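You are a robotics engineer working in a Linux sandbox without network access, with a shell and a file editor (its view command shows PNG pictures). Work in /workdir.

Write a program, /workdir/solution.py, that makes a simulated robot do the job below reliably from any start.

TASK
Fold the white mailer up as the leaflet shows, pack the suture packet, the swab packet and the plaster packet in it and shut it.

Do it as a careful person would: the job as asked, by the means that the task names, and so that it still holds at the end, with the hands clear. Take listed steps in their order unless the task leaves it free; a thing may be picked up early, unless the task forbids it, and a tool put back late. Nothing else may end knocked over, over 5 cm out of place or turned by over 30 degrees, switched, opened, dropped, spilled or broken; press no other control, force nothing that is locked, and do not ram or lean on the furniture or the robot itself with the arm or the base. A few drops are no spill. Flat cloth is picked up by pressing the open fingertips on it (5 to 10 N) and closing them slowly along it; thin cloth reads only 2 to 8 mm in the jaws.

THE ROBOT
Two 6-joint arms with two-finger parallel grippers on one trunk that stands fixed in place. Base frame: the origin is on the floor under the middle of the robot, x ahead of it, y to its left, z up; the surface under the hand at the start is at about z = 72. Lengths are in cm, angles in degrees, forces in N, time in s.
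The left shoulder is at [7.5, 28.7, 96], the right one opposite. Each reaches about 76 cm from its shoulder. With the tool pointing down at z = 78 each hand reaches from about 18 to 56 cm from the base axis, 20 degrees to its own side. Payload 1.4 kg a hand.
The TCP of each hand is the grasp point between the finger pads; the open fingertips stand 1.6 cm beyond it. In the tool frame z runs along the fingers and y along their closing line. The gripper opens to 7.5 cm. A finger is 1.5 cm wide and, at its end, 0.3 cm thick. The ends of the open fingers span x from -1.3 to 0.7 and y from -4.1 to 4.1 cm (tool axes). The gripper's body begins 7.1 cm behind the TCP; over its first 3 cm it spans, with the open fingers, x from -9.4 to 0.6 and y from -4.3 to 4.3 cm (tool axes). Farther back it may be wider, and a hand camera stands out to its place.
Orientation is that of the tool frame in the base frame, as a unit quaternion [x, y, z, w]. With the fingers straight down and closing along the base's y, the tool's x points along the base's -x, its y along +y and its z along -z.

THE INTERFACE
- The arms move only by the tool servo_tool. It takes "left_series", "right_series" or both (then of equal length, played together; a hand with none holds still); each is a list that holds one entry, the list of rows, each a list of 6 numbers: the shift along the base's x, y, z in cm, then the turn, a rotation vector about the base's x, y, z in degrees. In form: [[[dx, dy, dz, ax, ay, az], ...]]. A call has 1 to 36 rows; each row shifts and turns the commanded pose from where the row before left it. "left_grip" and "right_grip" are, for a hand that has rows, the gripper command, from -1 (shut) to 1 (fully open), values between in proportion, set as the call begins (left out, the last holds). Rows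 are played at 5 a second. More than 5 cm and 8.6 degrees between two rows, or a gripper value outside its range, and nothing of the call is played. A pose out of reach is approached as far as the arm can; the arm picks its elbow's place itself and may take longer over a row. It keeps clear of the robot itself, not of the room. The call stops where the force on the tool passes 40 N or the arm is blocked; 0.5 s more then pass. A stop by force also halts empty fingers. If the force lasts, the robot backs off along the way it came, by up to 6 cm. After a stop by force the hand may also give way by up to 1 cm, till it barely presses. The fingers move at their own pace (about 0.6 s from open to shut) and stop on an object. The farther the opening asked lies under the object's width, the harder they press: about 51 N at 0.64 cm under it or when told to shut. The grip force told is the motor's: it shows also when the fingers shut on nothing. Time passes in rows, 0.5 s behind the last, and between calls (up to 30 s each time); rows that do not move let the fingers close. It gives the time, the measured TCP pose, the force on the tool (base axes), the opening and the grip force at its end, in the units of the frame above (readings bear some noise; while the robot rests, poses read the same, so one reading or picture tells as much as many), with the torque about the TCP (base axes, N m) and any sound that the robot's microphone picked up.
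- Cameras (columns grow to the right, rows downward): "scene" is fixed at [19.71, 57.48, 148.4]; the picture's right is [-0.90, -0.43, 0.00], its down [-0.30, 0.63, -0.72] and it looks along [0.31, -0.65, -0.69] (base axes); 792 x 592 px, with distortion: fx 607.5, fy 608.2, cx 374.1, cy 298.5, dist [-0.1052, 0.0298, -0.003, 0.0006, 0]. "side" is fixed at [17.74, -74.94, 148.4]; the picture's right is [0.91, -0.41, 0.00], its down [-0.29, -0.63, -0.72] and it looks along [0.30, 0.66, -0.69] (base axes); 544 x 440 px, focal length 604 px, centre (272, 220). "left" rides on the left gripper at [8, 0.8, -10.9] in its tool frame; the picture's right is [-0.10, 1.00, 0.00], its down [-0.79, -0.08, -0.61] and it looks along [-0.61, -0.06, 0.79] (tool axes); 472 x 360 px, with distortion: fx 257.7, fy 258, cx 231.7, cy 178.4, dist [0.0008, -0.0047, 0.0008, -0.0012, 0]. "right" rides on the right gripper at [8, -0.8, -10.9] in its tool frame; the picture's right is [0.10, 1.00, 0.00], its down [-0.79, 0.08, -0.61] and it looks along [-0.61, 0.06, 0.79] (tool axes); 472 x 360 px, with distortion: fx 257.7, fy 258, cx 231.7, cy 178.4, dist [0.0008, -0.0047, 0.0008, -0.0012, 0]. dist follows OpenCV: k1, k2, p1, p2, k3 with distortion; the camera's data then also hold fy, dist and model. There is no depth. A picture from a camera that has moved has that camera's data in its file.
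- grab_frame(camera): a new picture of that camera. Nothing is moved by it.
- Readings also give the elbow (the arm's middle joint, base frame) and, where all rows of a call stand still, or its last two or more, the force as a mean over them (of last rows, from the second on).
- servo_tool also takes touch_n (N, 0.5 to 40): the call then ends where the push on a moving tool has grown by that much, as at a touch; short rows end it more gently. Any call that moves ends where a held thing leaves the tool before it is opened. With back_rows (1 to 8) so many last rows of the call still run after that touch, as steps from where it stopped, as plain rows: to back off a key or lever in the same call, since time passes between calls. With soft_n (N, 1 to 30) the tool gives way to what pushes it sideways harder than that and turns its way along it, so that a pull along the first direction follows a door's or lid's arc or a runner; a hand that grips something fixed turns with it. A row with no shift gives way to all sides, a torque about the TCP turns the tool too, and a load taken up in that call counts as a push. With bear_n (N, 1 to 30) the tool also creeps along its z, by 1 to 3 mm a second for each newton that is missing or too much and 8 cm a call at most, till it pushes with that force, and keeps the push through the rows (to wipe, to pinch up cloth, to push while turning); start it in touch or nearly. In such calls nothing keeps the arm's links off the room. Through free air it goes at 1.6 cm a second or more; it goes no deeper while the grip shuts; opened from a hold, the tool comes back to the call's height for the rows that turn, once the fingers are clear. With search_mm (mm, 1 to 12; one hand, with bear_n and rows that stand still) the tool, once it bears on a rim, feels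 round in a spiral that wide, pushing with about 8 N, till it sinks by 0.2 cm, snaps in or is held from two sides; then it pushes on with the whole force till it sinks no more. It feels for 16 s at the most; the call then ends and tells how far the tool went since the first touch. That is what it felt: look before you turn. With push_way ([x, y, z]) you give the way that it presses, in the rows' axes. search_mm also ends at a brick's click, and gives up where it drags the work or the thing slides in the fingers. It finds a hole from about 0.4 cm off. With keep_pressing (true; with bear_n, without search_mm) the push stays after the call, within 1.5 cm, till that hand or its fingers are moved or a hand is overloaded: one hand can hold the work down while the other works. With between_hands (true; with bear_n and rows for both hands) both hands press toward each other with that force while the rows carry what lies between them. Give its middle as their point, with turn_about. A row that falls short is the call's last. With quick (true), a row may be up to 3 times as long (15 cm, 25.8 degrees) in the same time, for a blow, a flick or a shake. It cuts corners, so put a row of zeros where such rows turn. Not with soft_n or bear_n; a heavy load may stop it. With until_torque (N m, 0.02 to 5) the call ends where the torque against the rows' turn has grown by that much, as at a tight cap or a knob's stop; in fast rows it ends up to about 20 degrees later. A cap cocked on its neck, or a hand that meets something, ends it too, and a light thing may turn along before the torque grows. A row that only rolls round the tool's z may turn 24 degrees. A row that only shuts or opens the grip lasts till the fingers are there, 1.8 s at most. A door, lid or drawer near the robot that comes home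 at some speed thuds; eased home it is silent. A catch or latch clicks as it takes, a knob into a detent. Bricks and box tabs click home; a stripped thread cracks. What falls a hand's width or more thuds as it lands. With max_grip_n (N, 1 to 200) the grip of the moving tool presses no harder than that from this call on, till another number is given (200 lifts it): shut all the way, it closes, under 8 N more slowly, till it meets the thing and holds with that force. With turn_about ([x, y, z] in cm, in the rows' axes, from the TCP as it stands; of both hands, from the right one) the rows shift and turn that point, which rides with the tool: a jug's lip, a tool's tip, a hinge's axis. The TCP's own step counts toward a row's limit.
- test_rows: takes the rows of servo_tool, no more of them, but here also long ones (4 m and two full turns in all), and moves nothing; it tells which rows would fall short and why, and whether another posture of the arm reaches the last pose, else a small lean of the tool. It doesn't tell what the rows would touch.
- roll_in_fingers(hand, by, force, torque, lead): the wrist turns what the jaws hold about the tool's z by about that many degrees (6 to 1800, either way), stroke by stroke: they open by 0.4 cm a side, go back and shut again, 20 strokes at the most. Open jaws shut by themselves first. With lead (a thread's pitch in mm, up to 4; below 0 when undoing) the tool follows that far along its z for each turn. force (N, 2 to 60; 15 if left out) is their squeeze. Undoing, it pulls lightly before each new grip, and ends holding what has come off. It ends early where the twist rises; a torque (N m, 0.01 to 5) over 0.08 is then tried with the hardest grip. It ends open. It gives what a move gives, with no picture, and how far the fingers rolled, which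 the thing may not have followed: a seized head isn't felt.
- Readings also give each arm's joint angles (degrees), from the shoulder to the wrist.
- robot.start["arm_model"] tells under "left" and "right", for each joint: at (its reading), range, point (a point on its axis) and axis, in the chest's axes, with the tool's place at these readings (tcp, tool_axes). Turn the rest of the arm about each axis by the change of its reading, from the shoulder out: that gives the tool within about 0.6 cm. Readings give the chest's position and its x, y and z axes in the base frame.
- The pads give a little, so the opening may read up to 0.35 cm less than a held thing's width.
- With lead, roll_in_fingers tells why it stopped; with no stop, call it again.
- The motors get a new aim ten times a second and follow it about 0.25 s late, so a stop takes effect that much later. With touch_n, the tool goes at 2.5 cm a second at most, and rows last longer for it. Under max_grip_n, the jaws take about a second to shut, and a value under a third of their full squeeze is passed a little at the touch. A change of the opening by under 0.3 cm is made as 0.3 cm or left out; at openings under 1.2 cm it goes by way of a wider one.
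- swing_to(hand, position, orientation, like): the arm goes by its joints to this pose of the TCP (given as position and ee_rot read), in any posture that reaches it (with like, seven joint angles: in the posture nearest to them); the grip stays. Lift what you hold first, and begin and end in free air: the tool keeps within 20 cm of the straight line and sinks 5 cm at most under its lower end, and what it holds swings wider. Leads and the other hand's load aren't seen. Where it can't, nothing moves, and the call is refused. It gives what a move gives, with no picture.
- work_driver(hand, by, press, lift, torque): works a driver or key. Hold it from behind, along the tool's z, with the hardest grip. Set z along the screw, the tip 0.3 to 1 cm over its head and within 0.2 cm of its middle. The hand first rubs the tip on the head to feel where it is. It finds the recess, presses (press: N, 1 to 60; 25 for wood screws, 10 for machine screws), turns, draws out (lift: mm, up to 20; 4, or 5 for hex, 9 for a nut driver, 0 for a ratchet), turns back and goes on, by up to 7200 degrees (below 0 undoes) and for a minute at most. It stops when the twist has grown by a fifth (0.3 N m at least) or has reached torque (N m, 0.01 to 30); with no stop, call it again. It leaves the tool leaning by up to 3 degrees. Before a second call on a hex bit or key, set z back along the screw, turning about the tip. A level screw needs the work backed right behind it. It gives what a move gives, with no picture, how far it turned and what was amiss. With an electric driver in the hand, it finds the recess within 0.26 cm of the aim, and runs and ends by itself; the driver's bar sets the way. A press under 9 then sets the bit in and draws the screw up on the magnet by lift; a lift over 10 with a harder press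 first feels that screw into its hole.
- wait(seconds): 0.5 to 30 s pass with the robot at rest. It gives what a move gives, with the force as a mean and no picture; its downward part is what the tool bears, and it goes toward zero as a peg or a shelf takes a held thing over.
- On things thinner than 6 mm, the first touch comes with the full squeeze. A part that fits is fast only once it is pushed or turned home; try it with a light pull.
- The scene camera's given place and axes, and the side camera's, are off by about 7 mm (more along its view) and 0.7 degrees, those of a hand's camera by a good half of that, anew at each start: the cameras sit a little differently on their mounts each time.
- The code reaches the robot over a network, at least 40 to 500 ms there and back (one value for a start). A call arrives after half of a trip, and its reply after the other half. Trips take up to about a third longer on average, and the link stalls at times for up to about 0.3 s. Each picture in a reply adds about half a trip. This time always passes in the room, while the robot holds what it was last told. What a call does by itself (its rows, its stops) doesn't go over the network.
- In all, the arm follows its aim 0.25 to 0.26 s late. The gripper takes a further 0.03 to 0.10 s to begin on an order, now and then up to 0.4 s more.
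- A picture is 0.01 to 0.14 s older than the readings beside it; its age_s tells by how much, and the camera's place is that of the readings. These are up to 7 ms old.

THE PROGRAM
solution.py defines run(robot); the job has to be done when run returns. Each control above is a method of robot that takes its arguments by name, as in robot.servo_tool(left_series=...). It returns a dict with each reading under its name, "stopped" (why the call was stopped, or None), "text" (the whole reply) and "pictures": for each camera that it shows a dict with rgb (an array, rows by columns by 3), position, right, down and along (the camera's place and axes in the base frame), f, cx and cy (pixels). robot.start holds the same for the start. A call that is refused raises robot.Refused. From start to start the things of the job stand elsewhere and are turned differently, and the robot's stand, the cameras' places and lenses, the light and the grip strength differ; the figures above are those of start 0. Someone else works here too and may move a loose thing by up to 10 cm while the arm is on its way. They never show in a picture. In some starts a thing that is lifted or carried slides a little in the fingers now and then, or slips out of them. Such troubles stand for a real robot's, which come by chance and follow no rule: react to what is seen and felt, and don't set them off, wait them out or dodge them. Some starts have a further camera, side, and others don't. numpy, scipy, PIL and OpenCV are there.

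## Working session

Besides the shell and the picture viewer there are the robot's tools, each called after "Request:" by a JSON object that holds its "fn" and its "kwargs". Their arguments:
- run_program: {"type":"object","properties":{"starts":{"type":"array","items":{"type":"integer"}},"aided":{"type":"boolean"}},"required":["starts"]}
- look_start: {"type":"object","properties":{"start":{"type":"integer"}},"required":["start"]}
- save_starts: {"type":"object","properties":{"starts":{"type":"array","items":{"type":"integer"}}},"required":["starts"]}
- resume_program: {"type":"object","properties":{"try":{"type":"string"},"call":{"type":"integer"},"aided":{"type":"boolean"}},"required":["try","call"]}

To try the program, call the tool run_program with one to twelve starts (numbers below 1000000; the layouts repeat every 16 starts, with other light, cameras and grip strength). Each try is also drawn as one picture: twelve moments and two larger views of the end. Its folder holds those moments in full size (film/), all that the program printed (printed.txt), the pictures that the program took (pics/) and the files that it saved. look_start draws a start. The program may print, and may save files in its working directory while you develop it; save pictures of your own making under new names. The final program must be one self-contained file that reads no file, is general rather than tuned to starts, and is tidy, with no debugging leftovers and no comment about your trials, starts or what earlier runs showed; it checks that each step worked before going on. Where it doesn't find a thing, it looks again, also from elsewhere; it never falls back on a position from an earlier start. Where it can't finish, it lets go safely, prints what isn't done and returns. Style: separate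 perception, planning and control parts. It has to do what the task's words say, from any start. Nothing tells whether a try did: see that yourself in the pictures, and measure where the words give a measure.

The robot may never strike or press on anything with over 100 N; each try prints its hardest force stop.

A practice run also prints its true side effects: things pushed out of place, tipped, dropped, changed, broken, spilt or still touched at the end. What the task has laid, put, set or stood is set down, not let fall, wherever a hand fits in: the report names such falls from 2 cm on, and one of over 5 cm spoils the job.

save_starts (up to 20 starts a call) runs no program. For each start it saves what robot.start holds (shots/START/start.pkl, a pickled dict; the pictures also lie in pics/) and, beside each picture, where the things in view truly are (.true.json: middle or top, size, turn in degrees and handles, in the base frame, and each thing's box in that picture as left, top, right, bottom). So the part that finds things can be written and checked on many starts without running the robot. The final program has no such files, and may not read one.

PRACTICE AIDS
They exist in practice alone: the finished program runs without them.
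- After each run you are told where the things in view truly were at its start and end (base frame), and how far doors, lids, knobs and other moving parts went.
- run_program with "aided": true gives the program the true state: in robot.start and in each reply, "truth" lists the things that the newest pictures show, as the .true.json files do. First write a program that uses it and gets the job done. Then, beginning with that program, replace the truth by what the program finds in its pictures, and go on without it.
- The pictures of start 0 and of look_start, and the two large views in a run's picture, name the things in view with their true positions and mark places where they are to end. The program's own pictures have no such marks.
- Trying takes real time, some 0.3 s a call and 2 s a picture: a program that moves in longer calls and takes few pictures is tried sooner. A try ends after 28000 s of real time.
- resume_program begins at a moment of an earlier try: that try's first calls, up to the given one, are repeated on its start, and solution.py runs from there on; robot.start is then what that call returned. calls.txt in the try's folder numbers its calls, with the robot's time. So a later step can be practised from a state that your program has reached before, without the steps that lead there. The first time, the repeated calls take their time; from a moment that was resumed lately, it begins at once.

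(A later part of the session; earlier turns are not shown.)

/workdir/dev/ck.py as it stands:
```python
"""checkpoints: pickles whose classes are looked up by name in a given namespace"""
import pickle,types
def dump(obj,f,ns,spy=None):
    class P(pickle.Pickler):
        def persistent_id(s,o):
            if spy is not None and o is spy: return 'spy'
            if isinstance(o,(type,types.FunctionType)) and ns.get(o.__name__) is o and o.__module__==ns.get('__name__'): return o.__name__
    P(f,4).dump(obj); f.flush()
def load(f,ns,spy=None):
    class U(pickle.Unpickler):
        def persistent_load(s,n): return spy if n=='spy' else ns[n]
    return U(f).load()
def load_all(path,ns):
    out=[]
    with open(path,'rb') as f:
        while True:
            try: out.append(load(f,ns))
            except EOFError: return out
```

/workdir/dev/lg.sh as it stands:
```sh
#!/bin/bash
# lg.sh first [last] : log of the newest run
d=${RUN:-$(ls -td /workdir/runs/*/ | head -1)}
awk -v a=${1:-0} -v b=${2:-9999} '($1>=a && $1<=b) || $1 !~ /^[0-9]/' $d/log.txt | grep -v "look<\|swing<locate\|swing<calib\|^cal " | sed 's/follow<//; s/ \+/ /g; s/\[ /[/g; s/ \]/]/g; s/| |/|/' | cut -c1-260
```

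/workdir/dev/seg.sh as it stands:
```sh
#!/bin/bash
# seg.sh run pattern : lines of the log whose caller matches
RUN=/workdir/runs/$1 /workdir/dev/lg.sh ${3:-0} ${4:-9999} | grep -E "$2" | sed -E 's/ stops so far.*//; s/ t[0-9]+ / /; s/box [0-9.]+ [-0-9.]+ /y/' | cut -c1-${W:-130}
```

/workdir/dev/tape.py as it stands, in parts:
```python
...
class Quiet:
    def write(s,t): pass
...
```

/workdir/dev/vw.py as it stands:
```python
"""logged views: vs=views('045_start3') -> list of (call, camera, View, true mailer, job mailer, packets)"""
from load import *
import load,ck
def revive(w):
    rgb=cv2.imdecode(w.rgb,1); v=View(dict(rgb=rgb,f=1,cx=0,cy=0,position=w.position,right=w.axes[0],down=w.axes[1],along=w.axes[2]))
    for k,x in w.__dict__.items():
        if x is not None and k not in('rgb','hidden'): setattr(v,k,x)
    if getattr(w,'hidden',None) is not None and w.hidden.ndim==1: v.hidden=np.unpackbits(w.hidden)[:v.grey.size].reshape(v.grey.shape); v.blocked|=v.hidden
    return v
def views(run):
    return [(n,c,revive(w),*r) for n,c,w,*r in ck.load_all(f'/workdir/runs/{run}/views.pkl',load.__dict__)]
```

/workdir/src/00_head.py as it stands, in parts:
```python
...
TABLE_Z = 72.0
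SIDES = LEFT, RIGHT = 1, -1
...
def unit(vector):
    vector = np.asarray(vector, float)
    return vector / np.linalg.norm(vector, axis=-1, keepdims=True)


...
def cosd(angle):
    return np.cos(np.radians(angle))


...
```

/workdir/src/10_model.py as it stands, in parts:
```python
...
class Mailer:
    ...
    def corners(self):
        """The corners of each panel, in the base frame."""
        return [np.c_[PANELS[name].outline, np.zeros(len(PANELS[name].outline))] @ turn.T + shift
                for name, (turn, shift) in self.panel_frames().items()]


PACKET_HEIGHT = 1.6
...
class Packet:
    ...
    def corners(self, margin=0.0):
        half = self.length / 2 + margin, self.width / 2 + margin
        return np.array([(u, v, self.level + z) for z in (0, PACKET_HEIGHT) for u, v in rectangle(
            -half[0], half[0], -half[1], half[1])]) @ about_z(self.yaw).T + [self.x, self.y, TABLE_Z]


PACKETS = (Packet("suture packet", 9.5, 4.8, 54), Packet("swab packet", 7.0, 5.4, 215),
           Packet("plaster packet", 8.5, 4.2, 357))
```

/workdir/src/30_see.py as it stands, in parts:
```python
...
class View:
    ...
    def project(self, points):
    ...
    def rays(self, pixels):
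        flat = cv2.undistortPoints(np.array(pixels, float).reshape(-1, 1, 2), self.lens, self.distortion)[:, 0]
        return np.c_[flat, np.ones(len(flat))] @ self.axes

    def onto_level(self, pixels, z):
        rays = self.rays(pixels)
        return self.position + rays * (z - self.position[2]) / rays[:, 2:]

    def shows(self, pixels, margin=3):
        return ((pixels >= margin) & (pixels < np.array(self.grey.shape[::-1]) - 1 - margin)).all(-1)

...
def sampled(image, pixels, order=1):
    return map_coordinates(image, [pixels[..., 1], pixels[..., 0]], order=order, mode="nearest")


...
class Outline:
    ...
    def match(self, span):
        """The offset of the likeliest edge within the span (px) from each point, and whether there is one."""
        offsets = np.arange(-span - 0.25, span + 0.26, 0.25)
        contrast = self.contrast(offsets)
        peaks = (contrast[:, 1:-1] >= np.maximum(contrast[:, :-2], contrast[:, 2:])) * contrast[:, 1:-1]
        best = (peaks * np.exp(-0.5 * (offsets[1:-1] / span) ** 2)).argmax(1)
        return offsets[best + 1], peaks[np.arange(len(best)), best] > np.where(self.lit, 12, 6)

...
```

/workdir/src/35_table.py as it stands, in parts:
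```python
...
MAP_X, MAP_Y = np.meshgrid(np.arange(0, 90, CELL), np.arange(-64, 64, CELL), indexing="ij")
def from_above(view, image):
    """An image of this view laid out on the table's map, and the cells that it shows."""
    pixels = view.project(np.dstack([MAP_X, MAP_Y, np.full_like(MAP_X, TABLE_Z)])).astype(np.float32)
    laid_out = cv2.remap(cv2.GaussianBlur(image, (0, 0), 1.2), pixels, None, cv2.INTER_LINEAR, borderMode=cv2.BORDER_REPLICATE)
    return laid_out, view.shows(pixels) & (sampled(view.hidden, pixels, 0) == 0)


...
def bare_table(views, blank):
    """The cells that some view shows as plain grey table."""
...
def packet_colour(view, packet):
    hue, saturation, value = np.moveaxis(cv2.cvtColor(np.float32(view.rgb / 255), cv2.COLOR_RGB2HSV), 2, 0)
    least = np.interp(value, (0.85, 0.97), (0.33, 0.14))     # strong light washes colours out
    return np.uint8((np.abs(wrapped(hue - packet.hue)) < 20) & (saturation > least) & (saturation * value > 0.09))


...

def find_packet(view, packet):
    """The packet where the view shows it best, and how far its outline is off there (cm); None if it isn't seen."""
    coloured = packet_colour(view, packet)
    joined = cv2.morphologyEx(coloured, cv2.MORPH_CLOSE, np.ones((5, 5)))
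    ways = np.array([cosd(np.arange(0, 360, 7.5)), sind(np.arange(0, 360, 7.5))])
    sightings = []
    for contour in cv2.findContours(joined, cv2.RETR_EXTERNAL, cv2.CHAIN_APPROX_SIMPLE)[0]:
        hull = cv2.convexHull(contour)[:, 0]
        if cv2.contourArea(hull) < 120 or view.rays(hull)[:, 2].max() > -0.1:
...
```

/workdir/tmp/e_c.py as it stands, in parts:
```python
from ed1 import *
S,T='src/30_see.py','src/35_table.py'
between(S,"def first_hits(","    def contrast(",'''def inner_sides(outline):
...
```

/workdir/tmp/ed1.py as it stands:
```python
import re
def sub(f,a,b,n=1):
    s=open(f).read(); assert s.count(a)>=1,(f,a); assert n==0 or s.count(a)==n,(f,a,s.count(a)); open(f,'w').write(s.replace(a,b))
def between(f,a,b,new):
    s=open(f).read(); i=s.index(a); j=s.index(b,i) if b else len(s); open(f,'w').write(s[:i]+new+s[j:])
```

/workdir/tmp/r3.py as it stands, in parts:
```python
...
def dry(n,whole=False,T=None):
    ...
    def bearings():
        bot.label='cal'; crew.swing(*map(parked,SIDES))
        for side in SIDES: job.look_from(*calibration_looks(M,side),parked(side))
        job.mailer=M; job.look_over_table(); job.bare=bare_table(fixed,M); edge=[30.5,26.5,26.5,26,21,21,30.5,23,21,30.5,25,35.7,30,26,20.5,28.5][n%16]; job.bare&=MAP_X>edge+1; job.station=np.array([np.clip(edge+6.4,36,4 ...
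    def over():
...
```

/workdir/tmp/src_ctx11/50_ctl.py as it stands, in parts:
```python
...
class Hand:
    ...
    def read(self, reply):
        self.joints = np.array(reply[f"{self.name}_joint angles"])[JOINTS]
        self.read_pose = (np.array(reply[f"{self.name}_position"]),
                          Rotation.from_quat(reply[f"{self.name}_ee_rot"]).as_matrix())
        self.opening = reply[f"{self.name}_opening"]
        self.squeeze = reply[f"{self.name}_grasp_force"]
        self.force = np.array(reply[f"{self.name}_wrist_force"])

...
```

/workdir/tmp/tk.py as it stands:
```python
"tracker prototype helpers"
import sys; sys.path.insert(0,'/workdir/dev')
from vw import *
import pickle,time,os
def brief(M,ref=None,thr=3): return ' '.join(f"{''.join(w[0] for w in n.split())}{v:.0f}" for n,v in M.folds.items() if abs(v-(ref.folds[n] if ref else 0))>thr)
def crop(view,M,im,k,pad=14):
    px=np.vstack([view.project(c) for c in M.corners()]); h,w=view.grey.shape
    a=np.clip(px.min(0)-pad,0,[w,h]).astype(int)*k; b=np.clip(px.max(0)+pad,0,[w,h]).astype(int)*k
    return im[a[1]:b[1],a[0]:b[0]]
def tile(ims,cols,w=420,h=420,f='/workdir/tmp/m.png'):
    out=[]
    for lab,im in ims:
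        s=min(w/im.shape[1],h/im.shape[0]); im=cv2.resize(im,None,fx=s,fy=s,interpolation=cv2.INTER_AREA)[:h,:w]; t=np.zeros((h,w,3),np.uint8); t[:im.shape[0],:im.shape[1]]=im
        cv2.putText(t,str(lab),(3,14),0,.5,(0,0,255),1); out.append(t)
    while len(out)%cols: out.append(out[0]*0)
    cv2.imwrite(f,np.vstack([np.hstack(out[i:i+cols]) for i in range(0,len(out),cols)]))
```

View /workdir/tmp/m.png

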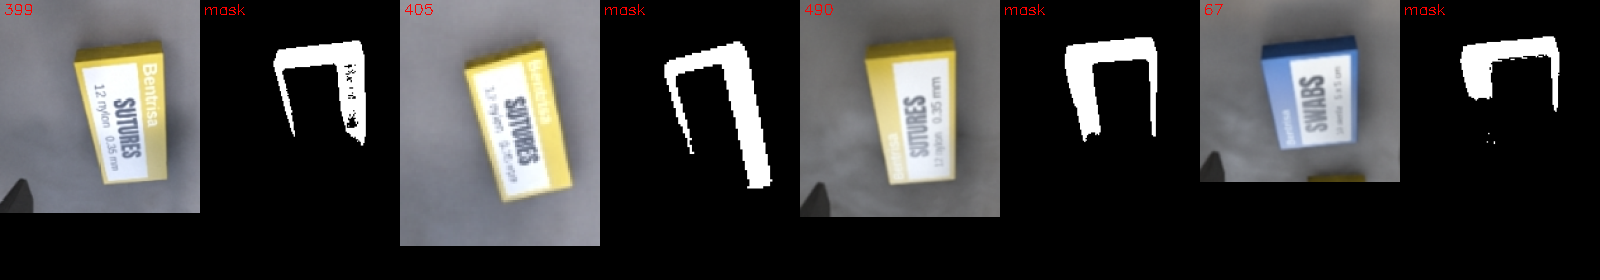

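```bash
cd /workdir && W=170 dev/seg.sh 050_start24 '.' 119 124; W=130 dev/seg.sh 050_start28 'push_along|SEEN|MARK|grip<hold' 413 486 | grep -v 'swing'; W=130 dev/seg.sh 050_start25 '.' 448 490 | grep -v 'swing'
```

```text
119 SEEN 2v 1.6s 0.97/524 d -0.10 0.06 -0.4 
119 MARK laying the mailer straight
120 swing<make_room_for y16 | r [-17.5 14.3 24.2] F[-3 -1 -3] op7.5
121 swing<pinch_fold y16 | l [-7.9 5.7 8.3] F[0 -3 0] op7.5
122 approach y16 | l [-4.4 5.8 2.1] F[0 -2 -1] op7.5
123 pinch_fold y16 | l [-3.9 5.7 0.7] F[0 1 0] op7.5 stopped:stopped in row 8 (left hand): the force on the tool passed its limit at 40 N (the readings are from after the
123 TROUBLE stopped in row 8 (left hand): the force on the tool passed its limit at 40 N (the readings are from after the stop); the commanded pose is now the measured on
124 back_off y16 | l [-8.2 5.7 0.3] F[-1 0 1] op7.5
413 SEEN 2v 1.9s 0.80/779 d -0.01 0.14 0.3 
413 MARK shutting the lid
413 MARK folding a wing in
417 grip<hold_lid y-1 | tuck=-4 | r [5.4 3.1 18.1] F[7 -4 1] op0.2 g52
420 push_along y0 | Lwing=38 | l [4.2 10.8 11.3] F[-4 -4 2] op0.0
421 push_along y-1 T11 | lid=10 tuck=1 Lwing=172 | l [5.7 4.2 10.4] F[8 -2 0] op0.0
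422 push_along y-1 | lid=-2 tuck=-1 Lwing=96 | l [7.9 18.2 11.8] F[-4 -1 1] op0.0
423 push_along y-1 | l [3.9 21.2 13.8] F[-5 -1 1] op0.0
431 SEEN 2v 3.6s 0.81/724 d -0.06 0.05 -0.3 
431 MARK folding a wing in
435 grip<hold_lid y-1 | tuck=2 | l [6. 1.9 18.3] F[3 -3 0] op0.2 g52
438 push_along y-2 | Rwing=23 | r [0.1 9. 11.6] F[-4 0 2] op0.0
439 push_along y-2 T3 | lid=1 Rwing=13 | r [5.3 4.7 11.9] F[3 -2 -2] op0.0
440 push_along y-2 T3 | Rwing=-3 | r [5.2 18.6 12.2] F[-4 0 1] op0.0
441 push_along y-2 T3 | r [1.6 21.2 14.] F[-4 0 0] op0.0
449 SEEN 2v 3.4s 0.77/752 d -0.07 0.07 0.4 
449 MARK folding a wing in
453 grip<hold_lid y-2 | l [5.5 2. 17.5] F[5 -1 0] op0.2 g52
456 push_along y-2 | Rwing=70 | r [1.2 10.3 11.6] F[-3 -2 2] op0.0
457 push_along y-2 T4 | tuck=5 Rwing=156 | r [3.7 3.8 10.5] F[6 1 2] op0.0
458 push_along y-1 T3 | Rwing=30 | r [6.2 17.5 11.2] F[-5 1 2] op0.0
459 push_along y-1 T3 | r [1.1 20.9 13.9] F[-3 0 1] op0.0
467 SEEN 2v 3.3s 0.78/758 d -0.19 0.04 0.1 
467 MARK folding a wing in
471 grip<hold_lid y-2 | l [5.4 2.1 17.5] F[2 -1 -1] op0.2 g52
474 push_along y-2 | Rwing=118 | r [0.8 6.1 10.9] F[-2 0 1] op0.0
475 push_along y-2 T4 | lid=4 Rwing=172 | r [4.8 4.6 11.3] F[5 -2 -1] op0.0
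476 push_along y-2 | lid=0 Rwing=93 | r [2. 20.9 13.8] F[0 1 3] op0.0
477 push_along y-2 | r [1.8 20.9 13.8] F[0 2 3] op0.0
485 SEEN 2v 3.5s 0.79/728 d -0.09 0.06 -0.1 
485 MARK folding the tuck flap
448 SEEN 2v 3.6s 0.84/716 d 0.08 -0.20 0.0 
448 MARK folding the tuck flap
450 approach y2 | l [5.6 1.6 23.4] F[-4 3 0] op5.0
451 hold_lid y2 | l [4.6 2.3 17.7] F[-1 2 -1] op5.0
452 grip<hold_lid y2 | lid=2 tuck=-3 | l [5. 2.3 17.2] F[3 -2 0] op0.2 g38
453 hold_lid y2 | l [5.1 2.3 17.1] F[0 -1 -7] op0.2 g38
455 approach y2 | r [1.3 10.5 7.] F[-1 -2 -2] op1.2
456 pin_side_wall y2 | r [0.7 9.3 6.6] F[7 -11 -24] op1.3 g5
457 bend_tuck_flap y2 | back=86 lid=-11 tuck=100 | l [8.1 2.2 16.3] F[0 0 0] op0.2 g38
458 bend_tuck_flap y1 | back=89 lid=0 tuck=54 | l [5.4 2.4 17.1] F[0 0 0] op0.2 g38
459 bend_tuck_flap y1 | lid=41 tuck=28 | l [-2.2 2.4 14.2] F[0 0 -4] op0.2 g38
460 let_go_of_lid y1 T2 | lid=16 tuck=51 | l [1.3 2.4 16.7] F[0 0 2] op0.2 g38
461 grip<let_go_of_lid y1 | l [1.5 2.4 17.] F[0 0 2] op4.0
462 let_go_of_lid y1 | l [-6.9 1.8 20.] F[-2 2 1] op4.0
465 let_go_of_side_wall y-9 | r [2.6 20. 6.6] F[0 0 2] op2.0
468 SEEN 2v 9.5s 0.75/680 d -0.28 0.02 1.1 Lwing93-9 
470 approach y-9 | r [1. 10.1 7.3] F[2 -1 -2] op1.1
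471 pin_side_wall y-9 | r [0.9 8.7 6.6] F[4 -6 -19] op1.3 g8
473 approach y-9 | l [-1. -1.7 21.3] F[6 -4 2] op5.8
474 lower_lid y-9 | lid=29 tuck=92 | l [-3. -1.1 13.5] F[2 1 -4] op5.8
475 lower_lid y-9 | lid=37 tuck=98 | l [-3.5 -1. 12.] F[0 1 -4] op5.4
476 lower_lid y-9 | tuck=106 | l [-3.4 -1.1 11.5] F[-2 2 -4] op5.0 g1
477 lower_lid y-9 | lid=41 tuck=113 | l [-3.3 -1.2 10.8] F[-2 1 -4] op4.7 g2
478 lower_lid y-9 | lid=48 tuck=118 | l [-3.4 -1.2 9.6] F[-2 1 -4] op4.3 g2
479 lower_lid y-9 | lid=57 tuck=116 | l [-3.9 -1.2 8.5] F[-1 1 -5] op4.3 g3
480 lower_lid y-9 | lid=73 tuck=108 | l [-4.5 -1. 7.1] F[2 -1 -6] op4.3 g4
481 lower_lid y-9 | l [-4.7 -1. 6.9] F[2 1 -7] op4.4 g5
482 lower_lid y-9 | lid=79 tuck=99 | l [-0.1 -1.1 7.6] F[-5 2 -1] op5.4
483 lower_lid y-9 | lid=83 tuck=96 | l [-0.2 -0.9 7.1] F[2 -1 -3] op7.0
484 let_go_of_side_wall y-10 | lid=86 tuck=93 Rin=97 | r [2.3 15.8 11.5] F[-3 2 1] op2.0
486 press_lid_home y-10 | lid=91 tuck=88 | l [-0.3 -0.9 6.1] F[0 -2 -15] op7.0
487 press_lid_home y-10 | l [-0.3 -1.3 16.4] F[1 1 1] op7.0
490 SEEN 2v 3.4s 0.83/528 d 0.07 0.10 0.1 Lwing93-9 
490 MARK end
```

View /workdir/runs/050_start25/film.png

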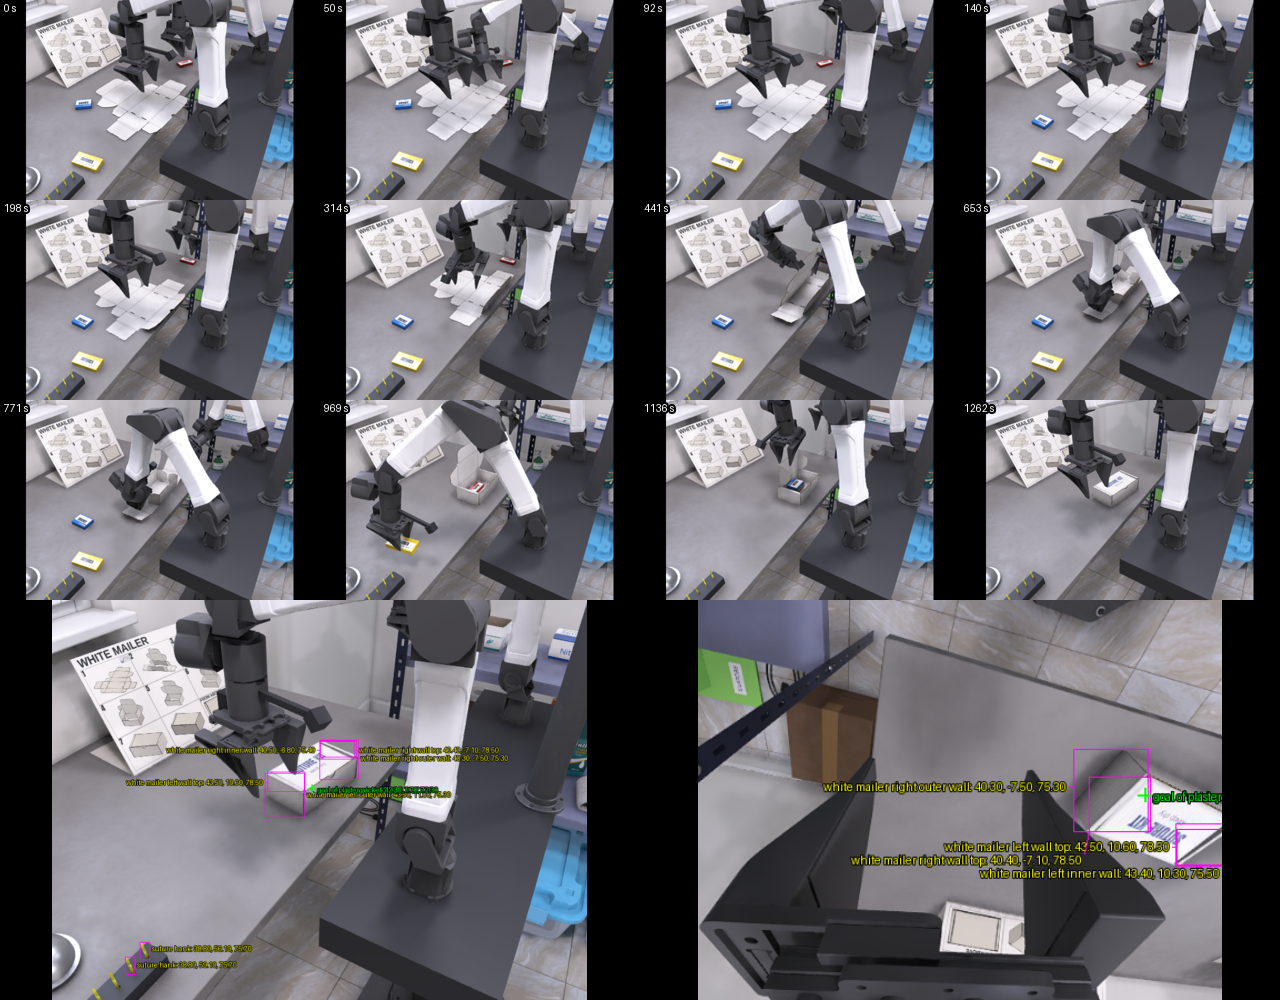

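```bash
cd /workdir && awk '$1>=462 && $1<=467' runs/050_start25/log.txt | cut -c1-220; for s in 16 28; do grep -h 'let_go_of_side_wall\|pin_side_wall' runs/050_start$s/log.txt | cut -c1-170; done
```

```text
462 t1180 follow<let_go_of_lid box 40.4 0.0 1 |  | l [-6.9  1.8 20. ] F[-2  2  1] op4.0
463 t1185 swing<let_go_of_lid box 41.7 1.6 -9 | tuck=43 | l [-7.1 13.5 25.5] F[ 5 -1  2] op4.0
464 t1188 swing<stand_by box 41.7 1.6 -9 |  | l [-5.1 20.8 20.6] F[-4  0 -1] op7.5
465 t1193 follow<let_go_of_side_wall box 41.7 1.6 -9 |  | r [ 2.6 20.   6.6] F[0 0 2] op2.0
466 t1197 swing<stand_by box 41.7 1.6 -9 |  | r [ 4.3 24.7 21. ] F[0 0 2] op7.5
467 t0 look<survey box 41.7 1.6 -9 | 
432 t1115 swing<pin_side_wall box 41.4 -0.8 -1 |  | r [ 1.4 15.5 10.8] F[ 0 -1 -2] op1.2 stops so far:1, the hardest at 40 N
434 t1120 follow<pin_side_wall box 41.4 -0.8 -1 |  | r [0.9 9.1 7. ] F[  6 -11 -23] op1.3 g5 stops so far:1, the hardest at 40 N
443 t1148 follow<let_go_of_side_wall box 41.6 -0.3 -1 |  | r [ 3.5 17.  12. ] F[1 2 3] op2.0 stops so far:1, the hardest at 40 N
447 t1160 swing<pin_side_wall box 41.6 -0.3 -1 |  | r [ 1.3 15.5 11.1] F[ 0 -1 -2] op1.2 stops so far:1, the hardest at 40 N
449 t1164 follow<pin_side_wall box 41.6 -0.3 -1 | Rin=98 | r [1.2 8.5 7. ] F[  3  -5 -19] op1.3 g8 stops so far:1, the hardest at 40 N
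462 t1188 follow<let_go_of_side_wall box 41.4 -0.3 -1 | Rin=95 | r [ 2.6 15.9 12.1] F[1 1 2] op2.0 stops so far:1, the hardest at 40 N
491 t1262 swing<pin_side_wall box 40.9 -0.4 -3 |  | r [ 1.5 15.5 11. ] F[ 0 -1 -1] op1.1
493 t1267 follow<pin_side_wall box 40.9 -0.4 -3 | Rtop=89 Rin=92 | r [1.  8.6 6.9] F[  1  -4 -18] op1.3 g6
502 t1295 follow<let_go_of_side_wall box 41.0 -0.2 -3 | Rin=87 | r [ 2.  16.3 11.8] F[1 1 2] op2.0
506 t1307 swing<pin_side_wall box 41.0 -0.2 -3 |  | r [ 1.2 15.5 11.2] F[-1  0 -2] op1.2
508 t1311 follow<pin_side_wall box 41.1 0.2 -3 |  | r [0.8 9.1 6.8] F[  1  -3 -16] op1.3 g5
521 t1336 follow<let_go_of_side_wall box 40.6 0.4 -1 | lid=86 tuck=93 | r [ 1.8 16.9 11.7] F[2 1 2] op2.0
```

```bash
cd /workdir && cp -r src tmp/src_ctx12
cat > tmp/ed2.py <<'EOF'
from ed1 import *
f='src/35_table.py'
s=open(f).read(); i=s.index('def find_packet')
open(f,'w').write(s[:i]+'''def match_packet(view, packet, middle, cell=0.2):
    """The best place for the packet near a point, and how far the view there falls short of a labelled carton on grey."""
    ticks = np.arange(-55, 56) * cell
    spots = np.dstack([*np.meshgrid(ticks, ticks), np.zeros((len(ticks),) * 2)]) + middle
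    pixels = view.project(spots).astype(np.float32)
    seen = view.shows(pixels) & (sampled(view.hidden, pixels, 0) == 0)
    tone = np.log(cv2.remap(view.rgb, pixels, None, cv2.INTER_LINEAR) + 20.0)
    tone -= np.median(tone[seen], 0) if seen.any() else 0
    coloured = np.clip(tone @ unit(cosd(packet.hue - np.array([0, 120, 240]))) / 0.1 - 0.5, 0, 1)
    marks = np.float32(np.where(seen, np.maximum(coloured, np.clip(tone.mean(2) / 0.2 - 0.5, 0, 0.8)), 0.4))

    def cells(corners):
        flat = view.onto_level(view.project(corners), middle[2]) - middle
        shape = np.zeros(marks.shape, np.uint8)
        return cv2.fillConvexPoly(shape, cv2.convexHull(np.int32(16 * (flat[:, :2] - ticks[0]) / cell)), 1, shift=4)

    def best_shift(yaw):
        placed = replace(packet, x=middle[0], y=middle[1], yaw=yaw)
        inside = cells(placed.corners(-0.1))
        around = cv2.dilate(inside, np.ones((11, 11))) - inside
        scores = cv2.filter2D(marks, -1, np.float32(inside / inside.sum() - around / around.sum()))[30:-30, 30:-30]
        _, score, _, (column, row) = cv2.minMaxLoc(scores)
        return replace(placed, x=middle[0] + ticks[30 + column], y=middle[1] + ticks[30 + row]), 0.9 - score

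    found, _ = min(map(best_shift, range(-90, 90, 6)), key=lambda match: match[1])
    found, misfit = min(map(best_shift, found.yaw + np.arange(-4, 5)), key=lambda match: match[1])
    whole, label = (cells(found.corners(margin)[4:]) > 0 for margin in (0, -1.7))
    return found, misfit, coloured[whole].mean(), coloured[label].mean(), seen[whole].mean()


def find_packet(view, packet):
    """The packet where the view shows it best, and its misfit; None if it isn't seen."""
    joined = cv2.morphologyEx(packet_colour(view, packet), cv2.MORPH_CLOSE, np.ones((5, 5)))
    matches = [(None, np.inf)]
    for contour in cv2.findContours(joined, cv2.RETR_EXTERNAL, cv2.CHAIN_APPROX_SIMPLE)[0]:
        hull = cv2.convexHull(contour)[:, 0]
        if cv2.contourArea(hull) > 80 and view.rays(hull)[:, 2].max() < -0.2:
            top = TABLE_Z + packet.level + PACKET_HEIGHT
            (x, y), size, _ = cv2.minAreaRect(np.float32(view.onto_level(hull, top)[:, :2]))
            if 15 < x < 80 and abs(y) < 62 and 3.5 < max(size) < packet.length + 5:
                matches.append(match_packet(view, packet, np.array([x, y, top])))
    return matches[1:]
''')
EOF
PYTHONPATH=tmp python3 tmp/ed2.py; cat > tmp/q4.py <<'EOF'
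from tk import *
rows=[]
for s in sys.argv[2:]:
    for v in views(s):
        if v[7] in('look_from','look_over_table') and v[0]>35:
            for p in PACKETS:
                t=v[5].get(p.name)
                if not t or t['centre'][2]>73: continue
                q=replace(p,x=t['centre'][0],y=t['centre'][1],yaw=t['yaw']); px=v[2].project(q.corners())
                vis=(v[2].shows(px)&(sampled(v[2].hidden,px,0)==0)).mean()*((q.corners()[0]-v[2].position)@v[2].axes[2]>0)
                t0=time.time(); m=find_packet(v[2],p); rows.append((s,v[0],v[1],p.name,vis,q,m,time.time()-t0,np.linalg.norm(q.corners()[0]-v[2].position)))
pickle.dump([(a,b,c,d,e,(q.x,q.y,q.yaw),[((f.x,f.y,f.yaw),*r) for f,*r in m],t,D) for a,b,c,d,e,q,m,t,D in rows],open(sys.argv[1],'wb'))
EOF
cd tmp; (python3 q4.py pa.pkl 050_start{16,17,18,20,21,22} & python3 q4.py pb.pkl 050_start{24,25,27,28,29,30}; wait); cat > q5.py <<'EOF'
import pickle,numpy as np
np.set_printoptions(precision=2,suppress=True,linewidth=200)
R=pickle.load(open('pa.pkl','rb'))+pickle.load(open('pb.pkl','rb')); G=[];B=[];miss=[]
off={s:np.median([np.subtract(m[0][:2],r[5][:2]) for r in R if r[0]==s for m in r[6] if np.hypot(*np.subtract(m[0][:2],r[5][:2]))<2.5],0) for s in {r[0] for r in R}}
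for s,n,c,name,vis,q,M,t,D in R:
    ok=False
    for f,*r in M:
        e=np.hypot(*(np.subtract(f[:2],q[:2])-off[s])); a=abs((f[2]-q[2]+90)%180-90)
        (G if e<1.5 and a<10 else B).append((s[-2:],n,c,name[:3],e,a,*r,vis,D)); ok|=e<1.5 and a<10
    if vis==1 and not ok: miss.append((s[-2:],n,c,name[:3],round(D)))
g=np.array([x[4:] for x in G]); print(len(R),len(G),len(B),'time',np.mean([r[7] for r in R])); print('e a misfit col label seen vis D'); print(np.percentile(g,[1,5,50,95,99],axis=0))
print('close',np.percentile(g[g[:,-1]<30],[1,5,50,95,99],axis=0))
for x in sorted(B,key=lambda x:x[6])[:25]: print(*x[:4],np.array(x[4:]))
print(len(miss),miss[:40])
EOF
python3 q5.py
```

```text
1019 565 146 time 0.17600241002203554
e a misfit col label seen vis D
[[  0.03   0.     0.11   0.2    0.     0.35   0.5   21.02]
 [  0.07   0.     0.13   0.33   0.     0.57   0.5   21.31]
 [  0.23   2.     0.18   0.47   0.01   1.     1.    43.28]
 [  0.67   4.     0.46   0.53   0.25   1.     1.   153.65]
 [  1.     5.     0.53   0.55   0.32   1.     1.   158.87]]
close [[ 0.01  0.    0.09  0.21  0.    0.49  0.77 20.88]
 [ 0.04  0.    0.12  0.32  0.    1.    1.   20.99]
 [ 0.13  1.    0.15  0.46  0.    1.    1.   21.96]
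 [ 0.63  3.    0.2   0.49  0.12  1.    1.   27.88]
 [ 0.81  3.    0.48  0.52  0.19  1.    1.   28.33]]
24 43 -1 swa [ 3.79  1.    0.1   0.48  0.07  1.    1.   50.02]
24 61 -1 pla [ 1.88  1.    0.14  0.48  0.    1.    1.   43.73]
24 57 -1 pla [ 1.59  2.    0.16  0.5   0.    1.    1.   37.53]
24 381 -1 pla [ 1.9   1.    0.16  0.46  0.    1.    1.   20.79]
28 49 -1 sut [71.82 80.    0.23  0.96  1.    1.    0.5  70.16]
20 56 1 swa [ 0.94 88.    0.3   0.5   0.29  1.    0.88 33.2 ]
17 39 1 swa [ 0.76 89.    0.31  0.49  0.24  0.94  0.5  59.95]
28 56 1 swa [ 0.95 87.    0.34  0.39  0.15  1.    0.5  29.23]
24 39 -1 swa [ 2.3  84.    0.36  0.52  0.23  0.43  0.62 49.9 ]
22 39 1 swa [ 1.09 85.    0.36  0.54  0.21  0.99  0.5  42.88]
28 45 -1 sut [72.34 80.    0.36  0.99  1.    1.    0.   71.  ]
24 59 -1 swa [ 1.38 69.    0.38  0.52  0.31  0.84  0.5  57.68]
28 39 1 swa [ 1.15 86.    0.39  0.55  0.36  0.88  0.5  46.32]
24 569 scene sut [  3.99  81.     0.43   0.2    0.27   1.     1.   136.1 ]
24 553 scene sut [  3.84  81.     0.43   0.2    0.27   1.     1.   136.1 ]
24 646 scene sut [  3.58  80.     0.43   0.22   0.28   1.     1.   136.1 ]
27 49 -1 sut [ 1.07 17.    0.43  0.39  0.23  0.74  0.62 69.71]
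24 521 scene sut [  3.47  80.     0.44   0.24   0.28   1.     1.   136.1 ]
24 755 scene sut [  4.01  81.     0.44   0.2    0.29   1.     1.   136.1 ]
24 630 scene sut [  4.01  83.     0.44   0.19   0.28   1.     1.   136.1 ]
24 460 scene sut [  3.72  81.     0.44   0.21   0.29   1.     1.   136.1 ]
24 614 scene sut [  3.98  81.     0.44   0.19   0.27   1.     1.   136.1 ]
24 678 scene sut [  3.71  81.     0.44   0.21   0.28   1.     1.   136.1 ]
24 832 scene sut [  4.01  81.     0.44   0.19   0.28   1.     1.   136.1 ]
24 771 scene sut [  3.72  81.     0.44   0.21   0.29   1.     1.   136.1 ]
81 [('16', 50, 'scene', 'pla', 160), ('17', 50, 'scene', 'sut', 103), ('17', 50, 'scene', 'swa', 113), ('18', 50, 'scene', 'pla', 161), ('21', 51, 'side', 'pla', 199), ('22', 50, 'scene', 'swa', 109), ('24', 37, -1, 'sut', 64), ('24', 43, -1, 'swa', 50), ('24', 45, -1, 'sut', 73), ('24', 57, -1, 'pla', 38), ('24', 61, -1, 'pla', 44), ('24', 62, 'scene', 'sut', 135), ('24', 62, 'scene', 'swa', 124), ('24', 63, 'side', 'swa', 166), ('24', 63, 'side', 'pla', 208), ('24', 381, -1, 'pla', 21), ('24', 412, 'scene', 'sut', 136), ('24', 412, 'scene', 'swa', 139), ('24', 428, 'scene', 'sut', 136), ('24', 428, 'scene', 'swa', 139), ('24', 444, 'scene', 'sut', 136), ('24', 444, 'scene', 'swa', 139), ('24', 460, 'scene', 'sut', 136), ('24', 460, 'scene', 'swa', 139), ('24', 476, 'scene', 'sut', 136), ('24', 476, 'scene', 'swa', 139), ('24', 505, 'scene', 'sut', 136), ('24', 505, 'scene', 'swa', 139), ('24', 521, 'scene', 'sut', 136), ('24', 521, 'scene', 'swa', 139), ('24', 537, 'scene', 'sut', 136), ('24', 537, 'scene', 'swa', 139), ('24', 553, 'scene', 'sut', 136), ('24', 553, 'scene', 'swa', 139), ('24', 569, 'scene', 'sut', 136), ('24', 569, 'scene', 'swa', 139), ('24', 585, 'scene', 'sut',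 136), ('24', 585, 'scene', 'swa', 139), ('24', 614, 'scene', 'sut', 136), ('24', 614, 'scene', 'swa', 139)]
```

```bash
cd /workdir/tmp && cat >> q5.py <<'EOF'
dbt=lambda x:x[6]+x[8]+(1-x[9])/2+(x[7]<.15)
print('good doubts',np.percentile([dbt(x) for x in G],[50,75,90,95,99]),'close',np.percentile([dbt(x) for x in G if x[-1]<26],[50,90,95,99]))
print([(*x[:4],round(x[4],1),round(dbt(x),2)) for x in sorted(B,key=dbt) if dbt(x)<.9 and not (x[0]=='24' and x[1]>420)])
EOF
python3 q5.py | tail -2 | sed 's/np.float64//g'; cat > q6.py <<'EOF'
from tk import *
import ck,load
ims=[]
for s in sys.argv[1:]:
    run=f'050_start{s}'; V=views(run); n=int([l for l in open(f'/workdir/runs/{run}/log.txt') if 'BEARINGS' in l][0].split()[0])
    g=[v for v in V if v[0]<n-2 and v[7] in('look_from','look_over_table')]; M=g[-1][4]; k=sum(v[1] not in SIDES for v in g[-3:] ); g=g[-(6+k):]
    bare=bare_table([v[2] for v in g],M); im=np.zeros(MAP_X.shape+(3,),np.uint8)
    for v in g[::-1]:
        a,seen=from_above(v[2],v[2].rgb); im[seen]=a[seen][:,::-1]
    im2=im.copy(); im2[bare]=(im2[bare]*.6+np.array([0,100,0])).astype(np.uint8)
    ims+=[(s,im[30:150][::-1,::-1].copy()),(s,im2[30:150][::-1,::-1].copy())]
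tile(ims,2,768,360)
EOF
python3 q6.py 22 27 24
```

```text
good doubts [0.22 0.31 0.64 0.69 1.01] close [0.16 0.25 0.29 0.4 ]
[('24', 61, -1, 'pla', (1.9), (0.14)), ('24', 57, -1, 'pla', (1.6), (0.16)), ('24', 381, -1, 'pla', (1.9), (0.16)), ('24', 43, -1, 'swa', (3.8), (0.17)), ('17', 50, 'scene', 'swa', (1.0), (0.49)), ('28', 56, 1, 'swa', (1.0), (0.5)), ('22', 39, 1, 'swa', (1.1), (0.57)), ('17', 39, 1, 'swa', (0.8), (0.58)), ('20', 56, 1, 'swa', (0.9), (0.59)), ('24', 412, 'scene', 'sut', (3.6), (0.74)), ('24', 59, -1, 'swa', (1.4), (0.77)), ('25', 50, 'scene', 'sut', (3.3), (0.79)), ('27', 49, -1, 'sut', (1.1), (0.8)), ('17', 41, 1, 'swa', (1.2), (0.82)), ('28', 39, 1, 'swa', (1.2), (0.82)), ('24', 45, -1, 'swa', (1.6), (0.82)), ('24', 62, 'scene', 'sut', (3.6), (0.83)), ('24', 39, -1, 'swa', (2.3), (0.87)), ('29', 39, 1, 'swa', (1.1), (0.89))]
```

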